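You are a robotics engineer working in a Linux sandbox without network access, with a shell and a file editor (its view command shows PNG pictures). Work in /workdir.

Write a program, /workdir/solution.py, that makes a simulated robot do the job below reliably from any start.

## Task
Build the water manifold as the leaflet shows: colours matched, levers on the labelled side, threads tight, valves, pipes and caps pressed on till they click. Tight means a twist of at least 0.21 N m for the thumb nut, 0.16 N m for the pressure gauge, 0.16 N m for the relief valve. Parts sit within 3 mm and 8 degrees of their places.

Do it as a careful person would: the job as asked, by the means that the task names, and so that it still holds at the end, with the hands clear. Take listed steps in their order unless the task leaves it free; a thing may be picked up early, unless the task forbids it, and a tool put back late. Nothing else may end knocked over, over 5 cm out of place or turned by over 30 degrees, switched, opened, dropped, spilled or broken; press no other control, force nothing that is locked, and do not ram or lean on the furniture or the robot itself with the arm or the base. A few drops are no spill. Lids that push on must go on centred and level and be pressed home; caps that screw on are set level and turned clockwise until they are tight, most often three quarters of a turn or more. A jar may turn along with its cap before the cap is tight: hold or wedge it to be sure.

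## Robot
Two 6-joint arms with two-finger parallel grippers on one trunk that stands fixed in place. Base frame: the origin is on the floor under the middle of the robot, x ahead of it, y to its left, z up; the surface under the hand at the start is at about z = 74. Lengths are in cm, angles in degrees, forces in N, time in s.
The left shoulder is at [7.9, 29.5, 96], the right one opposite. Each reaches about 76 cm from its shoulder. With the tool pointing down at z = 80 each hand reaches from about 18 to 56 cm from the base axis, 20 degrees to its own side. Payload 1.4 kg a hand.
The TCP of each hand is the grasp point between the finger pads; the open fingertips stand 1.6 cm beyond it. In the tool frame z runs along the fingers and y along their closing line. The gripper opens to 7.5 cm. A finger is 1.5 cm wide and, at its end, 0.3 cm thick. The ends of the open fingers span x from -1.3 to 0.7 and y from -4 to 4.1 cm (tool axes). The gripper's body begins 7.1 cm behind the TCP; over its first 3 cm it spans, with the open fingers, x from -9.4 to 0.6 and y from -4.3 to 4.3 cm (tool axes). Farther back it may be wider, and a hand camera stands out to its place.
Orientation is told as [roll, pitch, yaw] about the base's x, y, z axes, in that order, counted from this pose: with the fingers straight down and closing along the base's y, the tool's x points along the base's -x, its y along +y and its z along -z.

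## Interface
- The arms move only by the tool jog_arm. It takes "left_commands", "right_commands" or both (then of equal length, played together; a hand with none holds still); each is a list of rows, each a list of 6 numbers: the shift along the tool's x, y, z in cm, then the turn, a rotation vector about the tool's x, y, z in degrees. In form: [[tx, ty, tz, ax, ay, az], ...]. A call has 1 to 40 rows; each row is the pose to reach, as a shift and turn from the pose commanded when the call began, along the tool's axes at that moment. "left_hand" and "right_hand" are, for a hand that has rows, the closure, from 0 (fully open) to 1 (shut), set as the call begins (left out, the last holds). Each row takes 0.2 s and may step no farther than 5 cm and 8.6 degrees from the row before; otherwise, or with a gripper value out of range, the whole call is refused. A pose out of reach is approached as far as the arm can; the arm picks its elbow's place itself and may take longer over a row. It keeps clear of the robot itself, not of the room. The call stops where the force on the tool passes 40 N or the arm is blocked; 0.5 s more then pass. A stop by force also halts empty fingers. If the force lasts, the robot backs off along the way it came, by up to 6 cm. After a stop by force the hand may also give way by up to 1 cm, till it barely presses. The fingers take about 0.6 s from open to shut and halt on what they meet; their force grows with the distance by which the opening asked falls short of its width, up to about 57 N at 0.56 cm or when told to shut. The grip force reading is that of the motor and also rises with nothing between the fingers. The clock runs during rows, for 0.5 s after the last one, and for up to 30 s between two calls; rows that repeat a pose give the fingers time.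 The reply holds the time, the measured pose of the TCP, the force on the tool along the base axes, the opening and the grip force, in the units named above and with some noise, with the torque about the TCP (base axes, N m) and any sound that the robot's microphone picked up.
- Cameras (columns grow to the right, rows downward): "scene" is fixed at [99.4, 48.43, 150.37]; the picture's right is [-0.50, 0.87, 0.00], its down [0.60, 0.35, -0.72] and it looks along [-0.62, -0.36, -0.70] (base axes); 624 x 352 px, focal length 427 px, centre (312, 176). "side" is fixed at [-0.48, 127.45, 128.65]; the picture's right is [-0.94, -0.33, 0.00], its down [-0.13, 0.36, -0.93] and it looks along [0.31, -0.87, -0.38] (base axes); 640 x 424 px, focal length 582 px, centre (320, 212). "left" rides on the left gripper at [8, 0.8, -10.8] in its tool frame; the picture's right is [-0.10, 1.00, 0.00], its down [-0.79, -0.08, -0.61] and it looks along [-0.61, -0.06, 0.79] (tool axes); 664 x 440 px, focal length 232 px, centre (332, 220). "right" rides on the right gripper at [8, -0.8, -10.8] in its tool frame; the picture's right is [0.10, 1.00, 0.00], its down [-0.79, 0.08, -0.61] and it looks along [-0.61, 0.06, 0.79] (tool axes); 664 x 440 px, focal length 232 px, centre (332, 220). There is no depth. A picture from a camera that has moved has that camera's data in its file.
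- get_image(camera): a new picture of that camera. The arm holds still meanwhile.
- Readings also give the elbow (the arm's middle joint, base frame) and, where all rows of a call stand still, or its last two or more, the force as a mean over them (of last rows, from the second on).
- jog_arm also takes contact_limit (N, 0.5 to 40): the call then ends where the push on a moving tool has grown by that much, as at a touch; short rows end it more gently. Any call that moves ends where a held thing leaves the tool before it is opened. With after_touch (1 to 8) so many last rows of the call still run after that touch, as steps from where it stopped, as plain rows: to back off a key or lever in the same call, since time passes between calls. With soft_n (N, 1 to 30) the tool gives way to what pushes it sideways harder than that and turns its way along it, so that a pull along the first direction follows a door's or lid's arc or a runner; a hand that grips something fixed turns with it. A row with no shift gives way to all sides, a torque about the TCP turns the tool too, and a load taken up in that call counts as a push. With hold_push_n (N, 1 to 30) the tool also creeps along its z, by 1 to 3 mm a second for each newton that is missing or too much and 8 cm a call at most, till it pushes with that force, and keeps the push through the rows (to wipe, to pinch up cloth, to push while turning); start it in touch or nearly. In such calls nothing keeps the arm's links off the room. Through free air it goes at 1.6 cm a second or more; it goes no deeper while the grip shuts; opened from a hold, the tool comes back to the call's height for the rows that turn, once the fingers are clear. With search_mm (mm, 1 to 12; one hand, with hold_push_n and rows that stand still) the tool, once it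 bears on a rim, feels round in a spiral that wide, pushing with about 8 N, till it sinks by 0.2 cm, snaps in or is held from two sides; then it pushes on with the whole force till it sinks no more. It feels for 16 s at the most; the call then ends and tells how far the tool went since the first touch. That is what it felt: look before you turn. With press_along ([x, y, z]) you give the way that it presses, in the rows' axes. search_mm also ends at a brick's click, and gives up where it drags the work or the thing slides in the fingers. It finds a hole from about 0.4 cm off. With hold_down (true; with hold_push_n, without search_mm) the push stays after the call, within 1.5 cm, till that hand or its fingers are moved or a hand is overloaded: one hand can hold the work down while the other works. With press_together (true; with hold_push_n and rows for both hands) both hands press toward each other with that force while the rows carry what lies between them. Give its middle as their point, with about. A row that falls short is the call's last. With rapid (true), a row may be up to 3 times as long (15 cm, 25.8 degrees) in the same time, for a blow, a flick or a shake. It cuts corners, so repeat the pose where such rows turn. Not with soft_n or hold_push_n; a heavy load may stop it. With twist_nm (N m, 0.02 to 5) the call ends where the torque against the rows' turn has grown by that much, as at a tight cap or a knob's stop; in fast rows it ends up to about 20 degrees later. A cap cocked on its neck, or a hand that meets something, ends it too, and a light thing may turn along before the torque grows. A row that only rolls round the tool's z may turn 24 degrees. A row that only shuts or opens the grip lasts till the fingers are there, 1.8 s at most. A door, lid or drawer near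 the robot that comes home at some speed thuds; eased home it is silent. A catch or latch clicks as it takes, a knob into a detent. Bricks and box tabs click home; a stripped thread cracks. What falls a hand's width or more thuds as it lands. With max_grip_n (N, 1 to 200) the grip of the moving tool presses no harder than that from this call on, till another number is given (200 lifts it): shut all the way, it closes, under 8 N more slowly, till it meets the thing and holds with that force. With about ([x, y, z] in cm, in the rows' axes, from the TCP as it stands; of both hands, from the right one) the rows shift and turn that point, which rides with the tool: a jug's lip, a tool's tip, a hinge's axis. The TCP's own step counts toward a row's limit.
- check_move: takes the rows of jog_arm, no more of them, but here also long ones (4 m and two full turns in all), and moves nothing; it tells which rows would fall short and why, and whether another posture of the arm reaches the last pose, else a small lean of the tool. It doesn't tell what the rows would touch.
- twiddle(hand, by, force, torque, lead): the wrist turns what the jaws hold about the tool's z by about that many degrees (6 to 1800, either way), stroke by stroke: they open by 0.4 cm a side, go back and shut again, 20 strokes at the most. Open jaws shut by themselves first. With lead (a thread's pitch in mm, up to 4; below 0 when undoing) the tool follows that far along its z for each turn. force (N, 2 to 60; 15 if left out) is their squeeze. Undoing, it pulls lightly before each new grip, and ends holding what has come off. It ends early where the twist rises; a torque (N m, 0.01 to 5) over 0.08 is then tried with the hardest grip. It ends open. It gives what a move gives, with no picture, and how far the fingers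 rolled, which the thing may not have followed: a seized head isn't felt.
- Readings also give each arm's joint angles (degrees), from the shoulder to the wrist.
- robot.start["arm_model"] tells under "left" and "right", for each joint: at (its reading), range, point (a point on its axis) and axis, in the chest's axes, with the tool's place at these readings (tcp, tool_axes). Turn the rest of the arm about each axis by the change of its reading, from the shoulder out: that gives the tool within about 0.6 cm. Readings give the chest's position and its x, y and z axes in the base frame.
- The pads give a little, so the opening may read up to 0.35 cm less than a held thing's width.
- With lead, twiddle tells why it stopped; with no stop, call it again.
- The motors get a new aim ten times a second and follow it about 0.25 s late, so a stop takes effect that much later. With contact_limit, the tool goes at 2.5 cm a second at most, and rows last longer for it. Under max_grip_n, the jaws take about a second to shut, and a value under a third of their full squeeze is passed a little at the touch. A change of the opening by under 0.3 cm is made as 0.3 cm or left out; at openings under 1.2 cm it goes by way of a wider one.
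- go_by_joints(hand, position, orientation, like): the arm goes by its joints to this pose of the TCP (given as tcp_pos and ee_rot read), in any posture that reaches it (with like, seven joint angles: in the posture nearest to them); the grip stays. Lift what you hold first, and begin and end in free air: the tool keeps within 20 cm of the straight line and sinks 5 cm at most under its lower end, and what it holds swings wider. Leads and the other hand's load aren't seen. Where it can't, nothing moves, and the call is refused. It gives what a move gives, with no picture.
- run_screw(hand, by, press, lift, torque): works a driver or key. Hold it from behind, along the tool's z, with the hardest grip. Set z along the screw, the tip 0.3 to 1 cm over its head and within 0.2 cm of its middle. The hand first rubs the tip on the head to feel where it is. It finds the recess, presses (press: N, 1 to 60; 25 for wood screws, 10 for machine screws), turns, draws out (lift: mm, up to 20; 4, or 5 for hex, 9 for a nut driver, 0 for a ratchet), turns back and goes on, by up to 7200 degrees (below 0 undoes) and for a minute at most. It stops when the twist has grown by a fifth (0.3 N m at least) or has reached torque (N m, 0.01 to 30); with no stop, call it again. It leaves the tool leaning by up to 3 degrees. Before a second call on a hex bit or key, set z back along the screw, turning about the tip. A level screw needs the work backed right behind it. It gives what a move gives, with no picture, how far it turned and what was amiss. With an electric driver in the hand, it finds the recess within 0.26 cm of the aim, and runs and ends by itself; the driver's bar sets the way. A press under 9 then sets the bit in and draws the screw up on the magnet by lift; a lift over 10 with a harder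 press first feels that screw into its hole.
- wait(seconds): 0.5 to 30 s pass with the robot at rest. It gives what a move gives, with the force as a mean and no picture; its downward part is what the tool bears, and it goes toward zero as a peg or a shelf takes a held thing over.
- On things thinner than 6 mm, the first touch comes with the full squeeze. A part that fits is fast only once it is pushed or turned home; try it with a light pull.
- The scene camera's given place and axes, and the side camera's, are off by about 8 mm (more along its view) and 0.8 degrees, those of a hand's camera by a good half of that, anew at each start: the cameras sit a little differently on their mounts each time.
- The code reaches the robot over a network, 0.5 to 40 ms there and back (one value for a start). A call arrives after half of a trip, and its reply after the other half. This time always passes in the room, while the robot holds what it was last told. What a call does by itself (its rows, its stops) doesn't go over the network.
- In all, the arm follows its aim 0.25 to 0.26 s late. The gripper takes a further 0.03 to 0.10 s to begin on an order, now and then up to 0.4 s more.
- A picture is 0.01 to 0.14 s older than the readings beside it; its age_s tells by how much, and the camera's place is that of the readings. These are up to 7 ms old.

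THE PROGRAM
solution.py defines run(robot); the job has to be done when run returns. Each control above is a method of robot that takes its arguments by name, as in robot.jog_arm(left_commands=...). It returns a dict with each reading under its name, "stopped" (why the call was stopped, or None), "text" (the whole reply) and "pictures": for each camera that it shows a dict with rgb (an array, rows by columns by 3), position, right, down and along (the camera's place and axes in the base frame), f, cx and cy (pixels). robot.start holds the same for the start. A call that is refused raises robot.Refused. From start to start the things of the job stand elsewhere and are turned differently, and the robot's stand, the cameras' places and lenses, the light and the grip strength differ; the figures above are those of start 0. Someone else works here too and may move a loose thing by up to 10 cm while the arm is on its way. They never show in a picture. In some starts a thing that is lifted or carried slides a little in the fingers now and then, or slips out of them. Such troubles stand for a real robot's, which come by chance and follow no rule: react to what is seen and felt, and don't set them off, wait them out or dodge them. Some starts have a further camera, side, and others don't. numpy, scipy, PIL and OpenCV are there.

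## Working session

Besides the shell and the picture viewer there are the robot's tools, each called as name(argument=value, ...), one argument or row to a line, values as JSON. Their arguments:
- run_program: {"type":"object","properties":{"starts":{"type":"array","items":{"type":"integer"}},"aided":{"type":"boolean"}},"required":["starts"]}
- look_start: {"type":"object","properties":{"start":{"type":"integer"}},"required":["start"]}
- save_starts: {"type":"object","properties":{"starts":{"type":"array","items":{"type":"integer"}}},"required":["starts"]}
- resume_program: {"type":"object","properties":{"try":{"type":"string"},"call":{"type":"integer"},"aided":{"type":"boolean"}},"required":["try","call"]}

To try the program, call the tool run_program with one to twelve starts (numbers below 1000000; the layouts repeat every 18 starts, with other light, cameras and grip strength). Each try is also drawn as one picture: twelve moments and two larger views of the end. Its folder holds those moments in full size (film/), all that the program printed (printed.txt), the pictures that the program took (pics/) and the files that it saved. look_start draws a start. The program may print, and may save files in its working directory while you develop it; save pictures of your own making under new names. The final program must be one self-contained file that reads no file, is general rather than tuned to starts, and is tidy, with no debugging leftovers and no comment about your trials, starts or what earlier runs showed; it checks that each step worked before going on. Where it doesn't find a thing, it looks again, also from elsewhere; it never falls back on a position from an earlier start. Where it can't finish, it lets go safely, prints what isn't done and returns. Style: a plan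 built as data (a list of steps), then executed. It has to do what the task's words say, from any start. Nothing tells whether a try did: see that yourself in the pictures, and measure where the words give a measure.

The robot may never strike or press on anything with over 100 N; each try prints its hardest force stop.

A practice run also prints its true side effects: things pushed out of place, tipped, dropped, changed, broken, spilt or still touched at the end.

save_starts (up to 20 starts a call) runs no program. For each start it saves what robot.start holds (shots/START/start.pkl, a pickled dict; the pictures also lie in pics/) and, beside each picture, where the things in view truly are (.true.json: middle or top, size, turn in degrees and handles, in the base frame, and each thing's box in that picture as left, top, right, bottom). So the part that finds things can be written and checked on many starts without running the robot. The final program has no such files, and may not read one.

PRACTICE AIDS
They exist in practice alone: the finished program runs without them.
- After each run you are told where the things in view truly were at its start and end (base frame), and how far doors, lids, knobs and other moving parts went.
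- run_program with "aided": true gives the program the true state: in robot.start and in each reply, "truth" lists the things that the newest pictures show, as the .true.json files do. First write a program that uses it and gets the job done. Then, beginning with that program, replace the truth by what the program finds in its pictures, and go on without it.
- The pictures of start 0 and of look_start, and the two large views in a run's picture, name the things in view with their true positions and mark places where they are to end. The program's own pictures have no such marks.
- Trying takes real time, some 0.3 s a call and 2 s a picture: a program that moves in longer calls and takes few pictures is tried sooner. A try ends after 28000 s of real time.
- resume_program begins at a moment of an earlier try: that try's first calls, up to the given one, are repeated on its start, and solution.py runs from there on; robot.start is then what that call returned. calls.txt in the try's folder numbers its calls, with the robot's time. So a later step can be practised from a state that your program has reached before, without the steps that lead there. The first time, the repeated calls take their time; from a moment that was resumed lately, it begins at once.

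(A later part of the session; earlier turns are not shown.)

```bash
cd /workdir && cat src/70_plan.py; cat lab.py
```

```text
# ---------------------------------------------------------------- choosing arms, grasps and stops on the way

TIP_CORNERS = np.array([(0.65, 0, FINGERTIP), (-0.72, 0, FINGERTIP)])
LOWEST = hand_balls(4.0)[ConvexHull(hand_balls(4.0)[:, :3]).vertices]


@dataclass(eq=False)
class Grasp:
    """A pose of the tool in a part's axes, with the opening on the part and the one that clears it."""
    frame: np.ndarray
    width: float
    span: float
    cost: float


@functools.cache
def grasps_of(kind):
    """The grasps in which nothing but the finger pads touches the part."""
    found, skin = [], np.vstack([solid.skin(0.25) for solid in kind.solids])
    skin = skin if kind.keyed else np.vstack([skin, apply(SPINS[2], skin)])
    for grip in kind.grips:
        leans = [0] if grip.endwise else [lean for lean in range(-175, 181, 5)
                                          if grip.leans[0] <= abs(lean) <= grip.leans[1]]
        for spin, lean, roll in itertools.product(grip.turns, leans, (90, -90) if grip.endwise else [0]):
            frame = tool_pose((0, 0, grip.height), spin * DEG, lean * DEG, roll * DEG)
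            sideways = frame[:3, 1] * np.sign(frame[0, 1]) * grip.offset
            frame = shifted(frame, sideways - frame[:3, 2] * (FINGERTIP - grip.depth) - frame[:3, 0] * PAD_MIDDLE)
            if abs(lean) > 40:
                inward = unit(frame[:3, 2] * [1, 1, 0])
                frame = shifted(frame, -inward * max((apply(frame, TIP_CORNERS) @ inward).max() - grip.depth - 0.1, 0))
            points = apply(inverse(frame), skin)
            points[:, 1] = abs(points[:, 1])
            beyond = points[points[:, 1] > grip.width / 2 + grip.bulge] - Y * grip.width / 2
            if all((solid.distance(beyond + shift * X) > 0).all() for solid in FINGER_ROOM for shift in (-0.2, 0.2)):
                found.append(Grasp(frame, grip.width, grip.width if kind is BAR else 2 * points[:, 1].max(), grip.cost))
    return found


def stances(kind, frame):
    """All poses in which a part looks the same as in this one."""
    return frame[..., None, :, :] @ (SPINS[:1] if kind.keyed else SPINS)


def reach_costs(arm, tools, rises):
    """About what it costs the arm to stand at these heights over each pose; infinite where it cannot."""
    costs = np.full(tools.shape[:-2], np.inf, np.float32)
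    likely = (abs(tools[..., 2, 1]) < 0.2) & (tools[..., 2, 2] < 0.2)
    lowest = (tools[likely][:, 2, :3] @ LOWEST[:, :3].T - LOWEST[:, 3]).min(-1) + tools[likely][:, 2, 3]
    likely[likely] = lowest > TABLE + 0.1
    if likely.any():
        tools = tools[likely]
        usual = arm.solve(arm.calibration.foot @ tool_pose((42, 12 * arm.sign, 79), pitch=-15 * DEG))
        links = inverse(arm.calibration.arm_error(usual)) @ tools @ inverse(arm.link_to_tool)
        joints = np.array([arm.chain.backward(shifted(links, rise * Z)) for rise in rises])
        margin = arm.chain.margin(joints).min(0)
        costs[likely] = np.where(margin > 3.5 * DEG, 2 * np.exp(-margin / (5 * DEG))
                                 + leaning(tools) ** 2 + 6 * abs(tools[:, 2, 1])
                                 + 0.08 * np.nan_to_num(joints[0, :, 5]) ** 2, np.inf)
    return costs


def room(arm, tool, width, obstacles, rise):
    """The hand's least gap on its way up from a pose; below zero if it touches there or cannot reach."""
    up = arm.scene.way_up(tool)
    joints = arm.solve(shifted(tool, [0 * up, rise / 2 * up, rise * up]))
    if arm.chain.margin(joints).min() < 3 * DEG:
        return -1.0
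    spheres = arm.balls_at(joints[0], width)
    if obstacles.gap(spheres, 0.1) < 0.08 or arm.own_gap(joints, width) < 0.1:
        return -1.0
    return obstacles.gap(np.vstack([spheres + [*height * up, 0] for height in np.arange(0.7, rise + 0.7, 0.8)]), 1.0)


@dataclass
class Carry:
    """One carry of a part, or a mere shove with open fingers. The poses are the part's, turned as the grasp needs it."""
    arm: Arm
    grasp: Grasp
    start: np.ndarray
    end: np.ndarray
    final: bool = False
    shove: bool = False


def free_spots(arms, scene, part):
    """A few places on the bare table at which a part may be set down: before the plate, and near each arm."""
    spots = apply(scene.plate, np.c_[tuple(combinations(np.arange(-20, 10, 1.5), np.arange(-54, 55, 1.5), [0]))])
    spots[:, 2] = scene.floor(spots)
    obstacles, radius = scene.obstacles(part), part.kind.reach + 1.2
    ring = turned(about(Z, np.arange(16) * math.pi / 8), X * radius)
    around = np.vstack([balls(np.vstack([ring, ring * 0.65, ring * 0.3]) + 0.7 * Z, 0.3), [[0, 0, radius + 2, radius]]])
    wishes = [apply(scene.plate, (x, y, 0)) for x, y in [(-11, 0), (-11, 9), (-11, -9), (-16, 0)]]
    wishes += [apply(arm.calibration.foot, (x, y * arm.sign, TABLE)) for arm in arms for x, y in [(30, 8), (38, 30)]]
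    chosen = []
    for wish in wishes:
        for spot in spots[np.argsort(np.linalg.norm(spots - wish, axis=1))[:150]]:
            if all(size(spot - other) > 3.5 for other in chosen) and obstacles.gap(around + [*spot, 0], 0.4) > 0.3:
                chosen.append(spot)
                break
    return chosen


def free_stops(arms, scene, part):
    """Poses in which a part may be set down on its way.

    The table leaves the hand too little room for a quarter turn, so a squat part may be left to tip the last bit itself.
    """
    kind, obstacles = part.kind, scene.obstacles(part)
    if kind is BAR:
        frames = [scene.plate @ pose(-back * X) for back in (7.5, 10, 13, 16)]
        return [frame for frame in frames if obstacles.gap(placed(frame, balls(kind.skin + 0.5 * Z, 0))) > 0.4]
    rests = kind.rests + [kind.resting(tilt) for tilt in (10, 100) if kind.squat and part.frame[2, 2] < 0.5]
    frames = [pose(rotation=about(Z, yaw * DEG)) @ rest for rest in rests
              for yaw in (range(0, 360, 20) if kind.keyed or abs(rest[2, 2]) < 0.99 else [0])]
    return [shifted(frame, spot) for spot in free_spots(arms, scene, part) for frame in frames]


def unsteady(kind, frames):
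    """Whether a part that is let go in these poses may tip or roll."""
    return kind.squat & (abs(frames[..., 2, 2]) < 0.99) | (kind in PIPES.values()) & (frames[..., 2, 2] > 0.9)


def plan_stop(arms, scene, arm):
    """Where the arm can set down the part that it holds, as it holds it."""
    part, obstacles = arm.held, scene.obstacles(arm.held)
    poses = stances(part.kind, np.array(free_stops(arms, scene, part))).reshape(-1, 4, 4)
    tools = poses @ inverse(arm.hold)
    costs = reach_costs(arm, tools, [0, 5]) + 2.0 * unsteady(part.kind, poses)
    for k in np.argsort(costs)[:min(np.isfinite(costs).sum(), 200)]:
        if room(arm, tools[k], min(arm.width + 1, OPEN), obstacles, 5.0) > 0.2:
            return poses[k]
    raise Trouble(f"the {arm.side} arm finds no place to set the {part.kind.name} down")


def plan_shove(arms, scene, part):
    """How to push a part that is hemmed in out into the open, with the fingertips over the trays' rim."""
    kind, obstacles, starts = part.kind, scene.obstacles(part), stances(part.kind, part.frame)
    core = balls(apply(part.frame, Z * np.linspace(0.5, kind.height - 0.5, 6)[:, None]), 0.4)
    options = [(cost + grasp.cost, arm, grasp, start) for arm in arms for grasp in grasps_of(kind)
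               for cost, start in zip(reach_costs(arm, starts @ grasp.frame, [0, 5]), starts) if cost < np.inf]
    for (_, arm, grasp, start), far in itertools.product(sorted(options, key=lambda option: option[0]), (3.5, -3.5)):
        tool, width = start @ grasp.frame, min(grasp.span + 0.8, OPEN)
        push = far * unit(tool[:3, 1] * [1, 1, 0])
        raised = shifted(tool, Z * max(TABLE + TRAY_RIM + 0.25 - apply(tool, TIP_CORNERS)[:, 2].min(), 0))
        if (all(obstacles.gap(core + [*share * push, 0]) > 0 for share in (0.2, 0.4, 0.7, 1))
                and all(room(arm, shifted(raised, share * push), width, obstacles, 4.0) > 0.1 for share in (0, 0.5, 1))):
            return Carry(arm, Grasp(inverse(start) @ raised, grasp.width, grasp.span, 0.0), start, shifted(start, push),
                         shove=True)
    raise Trouble(f"no hand can get at the {kind.name}")


def plan_carry(arms, scene, part, goal, joint, shunned):
    """The first carry on the cheapest way that brings a part to its goal, by way of stops on the table if need be.

    At the goal the hand needs the room and the strength that the joint asks. The shunned poses of the tool, each with
    its arm and with 0 for the start or 1 for the goal, are those that have failed; poses like them cost more.
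    """
    kind, obstacles, rise, stroke = part.kind, scene.obstacles(part), joint.rise + 1.5, joint.spins
    grasps = grasps_of(kind)
    frames, extra = np.array([grasp.frame for grasp in grasps]), np.float32([grasp.cost for grasp in grasps])

    def priced(poses, rises):
        tools = stances(kind, np.array(poses))[:, None] @ frames[:, None]
        return np.stack([reach_costs(arm, tools, rises) + extra[:, None] / 2 for arm in arms], 1)

    poses = [part.frame, goal]
    costs = np.vstack([priced([part.frame], [0, 5]), priced([goal], [0, 3 if part.mounted else rise])])
    costs[1] = np.mean([np.roll(costs[1], -k, -1) for k in range(stroke + 1)], 0) * 2
    costs[1] += [np.nan_to_num(joint.strain(arm, stances(kind, goal) @ frames[:, None], goal[:3, 3])) for arm in arms]
    for arm, node, tool in shunned:
        alike = np.einsum("...ij,ij", (stances(kind, poses[node]) @ frames[:, None])[..., :3, :3], tool[:3, :3]) > 2.8
        costs[node] += 0.8 * alike * (node == 0)
        costs[node, arms.index(arm)] += 0.8 * alike
    checked = set()

    def holds(node, side, grasp):
        """Puts the hand's room into a grasp's cost at a place. Gives whether the cost stays as it was."""
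        entry = (node, side, grasp, costs[node, side, grasp].argmin())
        if entry in checked:
            return True
        checked.add(entry)
        tools = stances(kind, poses[node])[(entry[3] + np.arange(stroke + 1 if node == 1 else 1)) % 24] @ frames[grasp]
        width, gap = min(grasps[grasp].span + (0.5 if node == 1 else 0.8), OPEN), 1.0
        for tool, height in zip(tools, [rise if node == 1 else 5.0] + [0.5] * stroke):
            gap = min(gap, room(arms[side], tool, width, obstacles, height)) if gap > 0 else gap
        costs[entry] += np.inf if gap < 0.08 else (1 - gap) ** 2 + 6 * math.exp(-gap / 0.2) * (gap < 1)
        return gap >= 1

    for hops, limit in [(1, np.inf)] if part.mounted else [(1, 5.0), (5, np.inf)]:
        if hops > 1:
            poses += free_stops(arms, scene, part)
            costs = np.vstack([costs, *[priced([stop], [2.5]) + np.float32(2 * unsteady(kind, stop)) for stop in poses[2:]]])
        least = costs.min(-1).reshape(len(poses), -1)
        for _ in range(4000):
            total, way = cheapest_way(least, hops)
            if not total < limit:
                break
            entries = [(node, *divmod(link, len(grasps))) for a, link, b in way for node in (a, b)]
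            if all([holds(*entry) for entry in entries]):
                (_, side, grasp), (node, _, _) = entries[:2]
                start, end = (stances(kind, poses[k])[costs[k, side, grasp].argmin()] for k in (0, node))
                return Carry(arms[side], grasps[grasp], start, end, node == 1)
            for node, side, grasp in entries:
                least[node, side * len(grasps) + grasp] = costs[node, side, grasp].min()
        log_plan(costs, hops, len(checked))
    if not part.mounted and np.isfinite(costs[1]).any():
        return plan_shove(arms, scene, part)
    raise Trouble(f"no arm can bring the {kind.name} to its place")


def cheapest_way(costs, hops):
    """The cheapest chain of (place, grasp, place) from place 0 to place 1, given each grasp's cost at each place."""
    reached, trail, best = np.r_[0.0, np.full(len(costs) - 1, np.inf)], [], (np.inf, [])
    while len(trail) < hops and reached.min() < best[0]:
        taken = reached[:, None] + costs
        put = taken.min(0) + costs
        trail.append((taken.argmin(0), put.argmin(1)))
        reached = put.min(1)
        if reached[1] < best[0]:
            way, node = [], 1
            for sources, links in trail[::-1]:
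                way.insert(0, (sources[links[node]], links[node], node))
                node = way[0][0]
            best = (reached[1], way)
        reached[:2] = np.inf
        reached += 3.0
    return best


"""dev harness: logging, checkpoints, fake robot for offline planning"""
import sys,os,pickle,time,traceback
sys.path.insert(0,'/workdir')
import sol,rec
from sol import *
np.set_printoptions(precision=2,suppress=True,linewidth=190)
BYNAME={k.name:k for k in STOCK}
_LOG=[None]; ROBOT=[None]
def log(*a):
    if _LOG[0] is None: _LOG[0]=open('dbg.txt','a')
    print(f'[{ROBOT[0].n if ROBOT[0] else 0}]',*a,file=_LOG[0],flush=True)
class P(pickle.Pickler):
    def persistent_id(s,o):
        if isinstance(o,Kind): return ('kind',o.name)
        if isinstance(o,(rec.Rec,Replay)): return ('robot',)
class U(pickle.Unpickler):
    def persistent_load(s,p): return BYNAME[p[1]] if p[0]=='kind' else ROBOT[0]
def save(obj,name): P(open(name,'wb')).dump(obj)
def load(name):
    r=U(open(name,'rb')).load()
    if isinstance(r,tuple) and hasattr(r[1],'scene'):
        for k,v in r[1].shunned.items(): v[:]=[x for x in v if isinstance(x,tuple)]
    return r
def checkpoint(state,tag=''):
    save((ROBOT[0].n,state),f'ck_{ROBOT[0].n}.pkl'); log('checkpoint',tag)
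def begin(robot):
    """wraps the robot; gives the saved state when resumed"""
    ROBOT[0]=rec.Rec(robot)
    if robot.start['time']>0:
        n,state=load(open('/workdir/resume.txt').read().strip()); ROBOT[0].n=n
        return ROBOT[0],state
    return ROBOT[0],None
class Fake:
    """a robot that stands still, for offline planning"""
    def __init__(s,start=0): s.start=pickle.load(open(f'/workdir/shots/{start}/start.pkl','rb'))
    def wait(s,**k): return s.start
    def get_image(s,camera): return s.start
def tw(a,b):
    d=twist_between(a,b); return np.r_[d[:3]/DEG,d[3:]]
def debug(shot,bodies,p,tag='',half=4.5):
    import show,cv2
    if ROBOT[0] is None: return
    im=np.hstack([show.zoom(shot,[],p,half,300),show.zoom(shot,bodies,p,half,300)])
    cv2.putText(im,tag,(50,14),0,.5,(0,255,255),1); cv2.imwrite(f'z_{ROBOT[0].n:04d}.png',im[:,:,::-1])
LAST={}; FORCE={}; PLATE0=[None]
def heard(r): return ' '.join(l for l in r['text'].split('\n') if l.startswith('heard'))
def log_force(arm,F,r):
    FORCE[arm.side]=F; LAST[0]=r
    if r.get('time',0)>CAP_S[0]: raise TimeUp()
    if ROBOT[0] and (r.get('stopped') and 'twist' not in r['stopped'] or heard(r) and 'snap' not in heard(r)): log('   !!',arm.side,r.get('stopped'),heard(r),F)
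def force(arm): return 'F'+str(FORCE[arm.side].round(0))
def truth(arm,kind=None):
    """true places of things of the held kind that are near the tool, from the plate's middle"""
    kind=kind or (arm.held and arm.held.kind); T=LAST[0].get('truth') or []
    for t in T:
        if 'plate' in t['name']: PLATE0[0]=np.array([*t['centre'][:2],74])
    if not kind or PLATE0[0] is None: return ''
    c=[t for t in T if t['name']==kind.name and size(np.array(t['centre'])-arm.told[:3,3])<12]
    if not c: return ''
    t=min(c,key=lambda t:size(np.array(t['centre'])-arm.told[:3,3]))
    return 'T(%.1f %.1f %.1f t%d y%d)'%(*(np.array(t['centre'])-PLATE0[0])[:2],t['foot_top_z'][0]-74,t['tilt'],t['yaw'])
def log_plan(costs,hops,n):
    if hops>1: log('  plan failed: start',np.isfinite(costs[0]).sum((1,2)),'goal',np.isfinite(costs[1]).sum((1,2)),'stops',len(costs)-2,'checked',n)
def lean(T): return round(np.degrees(np.arccos(-T[2,2].clip(-1,1)))*np.sign(T[2,0]))
def carry_text(c): return f"{c.arm.side[0]} w{c.grasp.width} {lean(c.start@c.grasp.frame)}>{lean(c.end@c.grasp.frame)}"+(' SHOVE' if c.shove else '')+('' if c.final else f" stop{c.end[:2,3].round()}{'u' if c.end[2,2]>.9 else ''}")
def log_carry(fitting,part,c): log(' carry',part.kind.name,part.centre,round(part.frame[2,2],2),carry_text(c))
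T0=time.time()
def rss():
    import resource; return resource.getrusage(resource.RUSAGE_SELF).ru_maxrss//1024
def log_step(job,fitting):
    if ROBOT[0]: checkpoint(job,f'== {fitting.name} sim {LAST[0]["time"] if LAST else 0}')
def log_trouble(fitting,t): log('TROUBLE',fitting and fitting.name,t,'' if isinstance(t,Trouble) else traceback.format_exc())
def log_survey(job,shots):
    log('survey',len(shots),'missing',[k.name for k in job.scene.missing()],'trays',{k:tw(job.scene.plate,v)[2:5] for k,v in job.scene.trays.items()})
def true_part(part):
    c=[t for t in LAST[0].get('truth') or [] if t['name']==part.kind.name]
    if not c: return ''
    t=min(c,key=lambda t:size(np.array(t['centre'])-part.centre)); return f"TRUE {t['centre']} tilt {t['tilt']}"
DROP=[0]; RNG=np.random.default_rng(os.getpid())
def debug_drop(arm):
    if not DROP[0]: return
    DROP[0]-=1; tool=shifted(arm.tool,Z*RNG.uniform(1,5))
    for a in RNG.permutation([-75,-60,-45,-30,45,60]):
        t=tool@pose(rotation=about(Y,a*DEG)); t=shifted(t,Z*(3 if abs(a)>50 else 1)); j=arm.solve(t)
        if arm.chain.margin(j)>3*DEG and arm.gap_at(j,arm.scene.obstacles(arm.held))>1: arm.travel(t); break
    log(' DROP',arm.held.kind.name,arm.load[:3,3],'tilt',round(np.degrees(np.arccos(arm.load[2,2].clip(-1,1)))))
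    arm.play([arm.command]*2,arm.width+1.5); arm.check(arm.play([arm.command]*3,0.0))
class TimeUp(BaseException): pass
CAP_S=[3000]
for _n in 'true_part debug_drop log tw debug heard log_force force truth log_plan log_carry log_step log_trouble log_survey'.split(): setattr(sol,_n,globals()[_n])
def replay_shot(run,n,arm):
    """the Shot that arm.look() gave at call n of a recorded run"""
    import dev
    for m,cam,p,last in dev.shots(run):
        if m==n:
            p=dict(p); p['rgb']=dev.rgb(p)
            class R:
                def wait(s,**k): return last
                def get_image(s,camera): return {'pictures':{camera:p}}
            arm.robot=R(); arm.joints=None; sh=arm.look(); return sh,p.get('truth')
def main(robot,steps=None,only=None):
    """like sol.run, but resumable"""
    robot,job=begin(robot)
    try:
        try:
            if job is None: job=Job(robot); job.prepare(); checkpoint(job,f'prepared real {time.time()-T0:.0f} cpu {time.process_time():.0f}')
            if os.getcwd().split('start')[-1] in open('/workdir/drops.txt').read().split():
                CAP_S[0]=2400; job.labels=list(LABELLED); steps=0
                for k,kind in enumerate([NUT,CAP,GAUGE,NUT,CAP,SPACER,CAP,VALVES['red'],PIPES['blue'],CAP]):
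                    DROP[0]=1; f=Fitting(f'drop {k} {kind.name}',kind,'plate',0,PLATE_TOP,Loose(1.0,0.6))
                    for _ in range(5):
                        try:
                            log_step(job,f); spot=free_spots(job.arms,job.scene,Part(kind,np.eye(4)))[k%4]; goal=pose(spot)
                            p=job.loose_part(kind,pose(job.scene.plate[:3,3]+40*X) if DROP[0] else goal) 
                            if not DROP[0]: p=min([q for q in job.scene.parts if q.kind is kind],key=lambda q:q.frame[2,2]-2*q.unsure)
                            c=job.fetch(f,p,goal); set_down(c.arm,c.end); c.arm.look(); log(' PUT',true_part(p)); break
                        except FAULTS as t: log_trouble(f,t); job.tidy_up()
            for step in PLAN[:steps]: job.do([f for f in step if only is None or f.name in only])
        except Trouble as t: log('GIVING UP',t)
        job.finish(); checkpoint(job,f'END real {time.time()-T0:.0f} cpu {time.process_time():.0f} sim {LAST[0]["time"]} rss {rss()} done {len(job.done)}')
    except TimeUp: log('TIME UP')
    except Exception: log('CRASH',traceback.format_exc())
class Replay:
    """feeds a recorded run's replies back, from call n on"""
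    class Refused(Exception): pass
    def __init__(s,run,n=0):
        import dev
        s.L={x[0]:x for x in rec.load(run)}; s.n=n; s.pics={(m,c):p for m,c,p,l in dev.shots(run)}
        s.start=s.L[0][3]
    def __getattr__(s,name):
        if name.startswith('__'): raise AttributeError(name)
        def call(**kw):
            import dev
            s.n+=1; n,nm,k,r=s.L[s.n]; assert nm==name,(n,nm,name)
            if name=='get_image': r=dict(r); c=kw['camera']; p=dict(s.pics[n,c]); p['rgb']=dev.rgb(p); r['pictures']={c:p}
            return r
        return call
def offline(run,ck=None):
    """a Job (or None) wired to a replay of a run; logs go to stdout"""
    run=run if '/' in run else __import__('glob').glob('/workdir/runs/'+run)[0]
    ROBOT[0]=Replay(run,ck or 0); _LOG[0]=sys.stdout; os.makedirs('/workdir/tmp/off',exist_ok=True); run=os.path.abspath(run)
    job=load(f'{run}/ck_{ck}.pkl')[1] if ck else None
    os.chdir('/workdir/tmp/off'); os.system('rm -f z_*.png'); return job
```

```bash
cd /workdir && cat src/80_skills.py
```

```text
# ---------------------------------------------------------------- picking up and putting down

PINCH = np.array([PAD_MIDDLE, 0, FINGERTIP - 0.7])


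class Gone(Trouble):
    """A part is not where it was thought to be."""


def standoff(arm, tool, width, least):
    """The lowest pose above this one, and at least so far above it, that is well clear of everything."""
    obstacles, heights = arm.scene.obstacles(arm.held), least + np.arange(-2.1, 9, 0.7)
    poses = shifted(tool, arm.scene.way_up(tool) * heights[:, None])
    gaps = [arm.gap_at(each, obstacles, width) if arm.chain.margin(each) > 2 * DEG else -9 for each in arm.solve(poses)]
    return poses[np.argmax(np.minimum(gaps, CLEAR) - 0.5 * (heights < least - 0.1) * (least + 3 - heights))]


def opening_for(arm, span, tool, part):
    """An opening that leaves about as much room beside a part as beside its neighbours."""
    margins, obstacles = np.array([0.25, 0.4, 0.6, 0.9, 1.3]), arm.scene.obstacles(part)
    widths = np.minimum(span + 2 * margins, OPEN)
    gaps = [room(arm, tool, width, obstacles, 4.0) for width in widths]
    return widths[np.argmax(np.minimum(gaps, margins) + 0.1 * margins)]


def headroom(part, tool):
    """How far the tool must rise from a grasp for its fingertips to be over the part."""
    return apply(part.frame, part.kind.skin)[:, 2].max() + 0.6 - apply(tool, Z * FINGERTIP)[2]


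def reach_down(arm, part, grasp):
    """Looks at a part closely and puts the open fingers round it."""
    scene, name = arm.scene, part.kind.name
    above = headroom(part, part.frame @ grasp.frame)
    arm.travel(standoff(arm, part.frame @ grasp.frame, OPEN, above + 2.0), OPEN)
    shots = [arm.look()]
    seen = track(shots, scene, part)
    if seen is None:
        shots = [arm.look_at(part.centre, 20)]
        seen = track(shots, scene, part)
        arm.travel(standoff(arm, part.frame @ grasp.frame, OPEN, above + 2.0))
    debug(shots[-1], [part.body], part.centre, 'hover')
    if seen is False:
        raise Gone(f"the {name} is not where it was")
    if not part.mounted and second_thought(shots[-1], scene, part):
        raise Trouble(f"the {name} looks different from near")
    for other in scene.parts:
        if other is not part and not other.mounted and size(other.centre - part.centre) < 12:
            track(shots, scene, other, 1.0)
    width = opening_for(arm, grasp.span, part.frame @ grasp.frame, part)
    hover = shifted(part.frame @ grasp.frame, above * scene.way_up(part.frame @ grasp.frame))
    arm.check(arm.line(hover, width=width))
    arm.settle(hover, 0.12, 0.3)
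    shots.append(arm.look())
    if not (track(shots, scene, part, 0.5) or seen and track(shots[1:], scene, part) is not False):
        raise Gone(f"the {name} is not where it was")
    tool = part.frame @ grasp.frame
    arm.check(arm.shift(tool[:3, 3] - arm.tool[:3, 3], 0.7))
    arm.settle(tool, 0.08, 0.08, 8)
    log('  down', tw(arm.tool, tool), 'open', round(width, 2), force(arm))
    if size(twist_between(arm.tool, tool)[3:]) > 0.4:
        raise Trouble(f"the fingers do not get down to the {name}")


def take_hold(arm, part, grasp):
    """Shuts the fingers on the part that is between them."""
    tool = part.frame @ grasp.frame
    arm.play([arm.command] * 3, 0.0)
    log('  shut', arm.width, grasp.width, tw(arm.tool, tool))
    if abs(arm.width - grasp.width) > 0.5:
        raise Trouble(f"the fingers did not shut on the {part.kind.name} as they should")
    slip = twist_between(pose(PINCH), inverse(arm.tool) @ tool @ pose(PINCH)) * [0, 1, 0, 1, 0, 1]
    arm.held, arm.held_width = part, arm.width
    arm.hold = nudged(pose(PINCH), slip) @ pose(-PINCH) @ inverse(grasp.frame)


def sight_held(arm, shot):
    """Corrects the pose of the held part in the hand, in case it has slid."""
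    view, kind = copy.copy(shot), arm.held.kind
    view.camera = arm.lens

    def fit_from(hold, slide):
        spread = np.diag([0.8 * DEG, 10 * slide * DEG, 0.8 * DEG, slide, 0.04, slide]) ** 2
        spread[:3, :3] += np.outer(hold[:3, 2], hold[:3, 2]) * ((6 if kind in VALVES.values() else 1) * DEG) ** 2
        return refine([view], kind.solids, hold, carried(spread, PINCH, hold[:3, 3]), (), (6, 4, 2.5, 1.5))

    shifts = lattice(0.2, 7)[:, [0, 2, 1]]
    holds = swing(about(Y, np.arange(-40, 41, 5) * DEG), PINCH) @ arm.hold
    scores = np.array([likeness(view, kind, hold, view.open, shifts)[0] for hold in holds])
    scores -= 0.1 * dot(shifts, shifts) + 0.1 * abs(np.linspace(-1, 1, len(holds)))[:, None]
    best, shift = np.unravel_index(scores.argmax(), scores.shape)
    slid = turn_lever(view, kind, shifted(holds[best], shifts[shift]), view.open)
    fit, other = fit_from(arm.hold, 0.1), fit_from(slid, 0.25)
    log('  held', fit.hits, round(fit.share, 2), tw(arm.hold, fit.frame), '| other', other.hits, tw(arm.hold, other.frame), arm.width)
    if other.hits > 1.3 * fit.hits + 5 and other.share > 0.5:
        fit = other
    debug(view, [(kind.solids, fit.frame)], apply(fit.frame, kind.middle), 'held') if fit is other or fit.share < .5 else 0
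    if fit.share > 0.25:
        arm.hold = fit.frame


def lift(arm):
    """Raises the held part clear of what it stood on, and out from under the robot's beam."""
    under = BEAM_FRONT + 1.5 - apply(inverse(arm.scene.trunk) @ arm.load, arm.held.kind.skin)[:, 0].min()
    up = 2.5 * arm.scene.way_up(arm.tool)
    arm.check(arm.shift(up + max(under - up[0], 0) * X, 0.6))
    arm.check(arm.line(standoff(arm, arm.tool, arm.width, 2.1), 1.0))
    sight_held(arm, arm.look())


class Descent:
    """Lets a held part down to its seat under a light push, told by how far the command leads the soft arm."""

    def __init__(self, arm, seat, rise):
        self.arm, self.seat, self.rise, self.free = arm, seat, rise, arm.lead + 0.5
        self.sag, self.felt_about = np.nan_to_num(arm.chain.backward(arm.command) - arm.joints), False

    @property
    def height(self):
        return self.arm.load[2, 3] - self.seat[2, 3]

    @property
    def aside(self):
        return size((self.arm.load - self.seat)[:2, 3])

    @property
    def push(self):
        return self.arm.lead - self.free

    def approach(self):
        """Goes down till the part touches or enters its mate."""
        for _ in range(10):
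            before = self.height
            self.step(np.zeros(3), -0.3)
            if self.height > self.rise + 0.1 and self.height < before - 0.1:
                self.free = self.arm.lead
                self.sag = np.nan_to_num(self.arm.chain.backward(self.arm.command) - self.arm.joints)
            if self.push > 0.5 or self.height < self.rise - 0.1:
                break

    def step(self, offset, up, hop=()):
        """Moves towards an offset from the seat's axis and up by so much, by way of the heights of a hop."""
        arm = self.arm
        miss = twist_between(arm.load, shifted(self.seat, offset))
        aim = shifted(arm.command, [*np.clip(0.8 * miss[3:5], -0.25, 0.25), up])
        arm.check(arm.play([shifted(aim, height * Z) for height in (*hop, 0)]))
        log('    step', offset[:2], tw(self.seat, arm.load), 'push', round(self.push, 2), force(arm), truth(arm))

    def feel_in(self, entry, hop, push=0.7):
        """Sets the part down at place after place along a spiral till it sinks in. Gives whether it did."""
        for angle in np.sqrt(4 * math.pi * np.r_[0, 0, 0, np.arange(46)]):
            if self.height < self.rise - entry or self.aside > 0.7:
                break
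            self.felt_about = angle > 0
            offset = 0.085 * angle / (2 * math.pi) * np.array([math.cos(angle), math.sin(angle), 0])
            self.step(offset, max(self.push - push, -0.4), hop if angle else ())
        return self.height < self.rise - entry

    def is_in(self):
        """Whether the part stands upright in its mate, and has not tipped in the fingers or slid down beside it."""
        if self.felt_about and not self.arm.held.kind.squat:
            sight_held(self.arm, self.arm.look())
        log('    is in?', tw(self.seat, self.arm.load))
        return self.aside < 0.6 and self.height > -0.5 and self.arm.load[2, 2] > math.cos(9 * DEG)

    def sink(self, push):
        """Lets the part down as far as it goes, without pressing it sideways."""
        for _ in range(14):
            arm, before = self.arm, self.height
            aside = (arm.told - arm.command)[:2, 3]
            arm.check(arm.shift([*0.5 * aside, self.push - min(max(before, 0) + 0.6, push)], 0.5))
            log('    sink', tw(self.seat, arm.load), 'push', round(self.push, 2), force(arm), truth(arm))
            if before - self.height < 0.06 and size(aside) < 0.3:
                break


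def let_go(arm):
    """Takes the push off, opens the fingers and lifts them clear."""
    part, width = arm.held, arm.width
    arm.play([arm.told] * 2)
    part.frame, arm.held = part.frame if arm.emptied else arm.load, None
    span = max(width, 0 if part.kind is BAR else 2 * abs(apply(arm.hold, part.kind.skin)[:, 1]).max())
    arm.play([arm.command] * 2, opening_for(arm, span, arm.tool, part))
    arm.check(arm.shift(Z * (headroom(part, arm.tool) + 1.0), 0.8))


def set_down(arm, place):
    """Puts the held part down on the table."""
    part = arm.held
    arm.travel(standoff(arm, place @ inverse(arm.hold), arm.width, 2.1))
    sight_held(arm, arm.look())
    arm.check(arm.line(shifted(place, 0.9 * Z) @ inverse(arm.hold)))
    arm.settle(shifted(place, 0.9 * Z) @ inverse(arm.hold), 0.2, 0.25, 8)
    descent = Descent(arm, place, 0.0)
    descent.approach()
    descent.sink(0.5)
    let_go(arm)
    part.frame = shifted(place, (part.frame - place)[:3, 3] * [1, 1, 0])
    part.unsure = bool(part.kind.squat and unsteady(part.kind, place))


def examine(arm, part):
    """Looks at a part that may have tumbled from three sides, to tell which way up it lies."""
    scene = arm.scene
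    outward = unit((part.centre - apply(arm.calibration.foot, arm.chain.points[0])) * [1, 1, 0])
    shots = [arm.look_at(part.centre, 17, unit(about(Z, aside * DEG) @ outward - Z)) for aside in (-80, 0, 80)]
    scene.forget(part)
    found = find_parts(shots, scene, {part.kind: 1}, part.centre + lattice(2.0, 1), tumbled=True)
    for shot in shots: debug(shot, [each.body for each in found], part.centre, 'examine', 3)
    if not found:
        raise Gone(f"the {part.kind.name} is not where it was")
    part.frame, part.unsure = found[0].frame, False
    log('  examined', part.kind.name, part.centre, 'tilt', round(np.degrees(np.arccos(part.frame[2, 2].clip(-1, 1)))), true_part(part))
    scene.parts.append(part)


# ---------------------------------------------------------------- the mounting plate and what is on it

def sight_mount(arm, shot, skip=None):
    """Fits the plate, with all that is mounted on it, to a picture."""
    scene = arm.scene
    solids = PLATE + STUDS + [Solid(apply(inverse(scene.plate) @ part.frame, solid.corners), solid.colour)
                              for part in scene.parts if part.mounted and part not in (skip, arm.held)
                              for solid in part.kind.solids]
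    spread = carried(9 * arm.calibration.uncertainty(shot.told[0], shot.camera), shot.origin, scene.plate[:3, 3])
    others = [(arm.held.kind.solids, shot.camera @ inverse(arm.lens) @ arm.hold)] if arm.held else []
    others += [skip.body] if skip else []
    return refine([shot], solids, scene.plate, spread + spreads(0.1, 0.1, 0.1, 0.1), others, (8, 5, 3, 2, 1.5), 4.0)


def find_plate(arm):
    """Looks for the plate afresh, as it may have been moved."""
    scene = arm.scene
    for along in ((0.4, 0, -1), (0.3, -0.5, -1), (0.3, 0.5, -1)):
        shot = arm.look_at(scene.plate[:3, 3], 30, unit(np.array(along)))
        for guess in (scene.plate, search_plate(shot)):
            if guess is not None:
                others = [(part.kind.solids, guess @ inverse(scene.plate) @ part.frame)
                          for part in scene.parts if part.mounted]
                fit = refine([shot], PLATE, guess, spreads(0.3, 3, 0.7, 0.15), others, (8, 5, 3, 2, 1.5), 4.0)
                log('  plate', fit.hits, round(fit.share, 2), tw(scene.plate, fit.frame))
                if fit.hits > 30 and fit.share > 0.55:
                    scene.move_plate(pose([*fit.frame[:2, 3], TABLE], about(Z, heading(fit.frame))))
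                    return
    raise Trouble("the mounting plate is not to be seen")


def present(arm, place, rise):
    """Brings the held part right over its mate. The place is told in the plate's axes. Gives the seat's pose."""
    scene = arm.scene
    for fresh in (False, True):
        if fresh:
            find_plate(arm)
        arm.travel(standoff(arm, shifted(scene.plate @ place, Z * rise) @ inverse(arm.hold), arm.width, 2.1))
        for close in (False, True):
            shot = arm.look()
            sight_held(arm, shot)
            fit = sight_mount(arm, shot)
            seat = fit.frame @ place
            log('  mount', fit.hits, fit.total, tw(scene.plate @ place, seat))
            debug(shot, [(PLATE + STUDS, fit.frame), (arm.held.kind.solids, arm.load)] + [(p.kind.solids, fit.frame @ inverse(arm.scene.plate) @ p.frame) for p in arm.scene.parts if p.mounted], shifted(seat, Z * rise)[:3, 3], 'mount') if close else 0
            if not fresh and (fit.share < 0.4 < fit.total / 100 or size((seat - scene.plate @ place)[:2, 3]) > 0.6):
                break
            tool = shifted(seat, Z * (rise + 0.9)) @ inverse(arm.hold)
            if not close:
                arm.check(arm.line(tool, 1.0))
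            arm.settle(tool, 0.06 if close else 0.15, 0.25)
        else:
            return seat


def looks_right(miss):
    return size(miss[3:]) < 0.33 and size(miss[:2]) < 7 * DEG and abs(miss[2]) < 6 * DEG


def inspect(arm, part, place, fast):
    """Measures a part that was just let go on its mate. Gives its twist from its place, or None if it is not there.

    It takes a second look, from another side, where the first one is poor or goes against what was felt.
    """
    scene, kind, miss = arm.scene, part.kind, None
    for again in (False, True):
        shot = arm.look_at(part.centre, 16, unit(np.array([0.7, 0, -1]))) if again else arm.look()
        mount = sight_mount(arm, shot, part)
        shot.camera = scene.plate @ inverse(mount.frame) @ shot.camera
        seat = scene.plate @ place
        spread = spreads(0.3, 0.3, 0.1, 0.3) if kind is BAR else spreads(2, 6 if kind.keyed else 0.01, 0.06, 0.3)
        mask = clear_view(shot, scene, part)
        fits = [refine([shot], kind.solids, turn_lever(shot, kind, shifted(seat, up * Z), mask), spread,
                       scene.bodies(part), (4, 2.5, 1.5)) for up in (0, 0.5, 1.0)]
        fit = max(fits, key=lambda each: each.hits * (1.15 if fast and each is fits[0] else 1))
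        log('  inspect', [each.hits for each in fits], fit.total, tw(seat, fit.frame), 'mount', mount.hits, mount.total, truth(arm, kind))
        debug(shot, [(kind.solids, fit.frame)], part.centre, 'inspect')
        if fit.hits > 12 and fit.share > 0.4:
            part.frame, miss = fit.frame, twist_between(seat, fit.frame)
            if looks_right(miss) or not fast:
                break
    return miss


def read_labels(arm, bar):
    """The colours of the labels under the bar's ports."""
    patch = np.c_[tuple(combinations([-1.3], np.linspace(-1, 1, 7), [1.5, 1.7, 1.9]))]
    odds = np.zeros((len(PORTS), len(LABELLED)))
    for aside in (0, 0.4, -0.4):
        shot = arm.look_at(bar.centre, 19, unit(bar.frame[:3, :3] @ [1, aside, -0.9]))
        shot.camera = arm.scene.plate @ inverse(sight_mount(arm, shot).frame) @ shot.camera
        for k, port in enumerate(PORTS):
            points = apply(bar.frame, patch + Y * port)
            odds[k] += [np.mean(shot.odds_at(colour, shot.project(points)) * shot.shows(points))
                        for colour in LABELLED.values()]
        ports, colours = linear_sum_assignment(-odds)
        log('  labels', odds.round(1).tolist())
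        if np.sort(odds[ports, colours])[1] > 0.5:
            return [list(LABELLED)[colour] for colour in colours]
    raise Trouble("the labels on the bar cannot be read")
```

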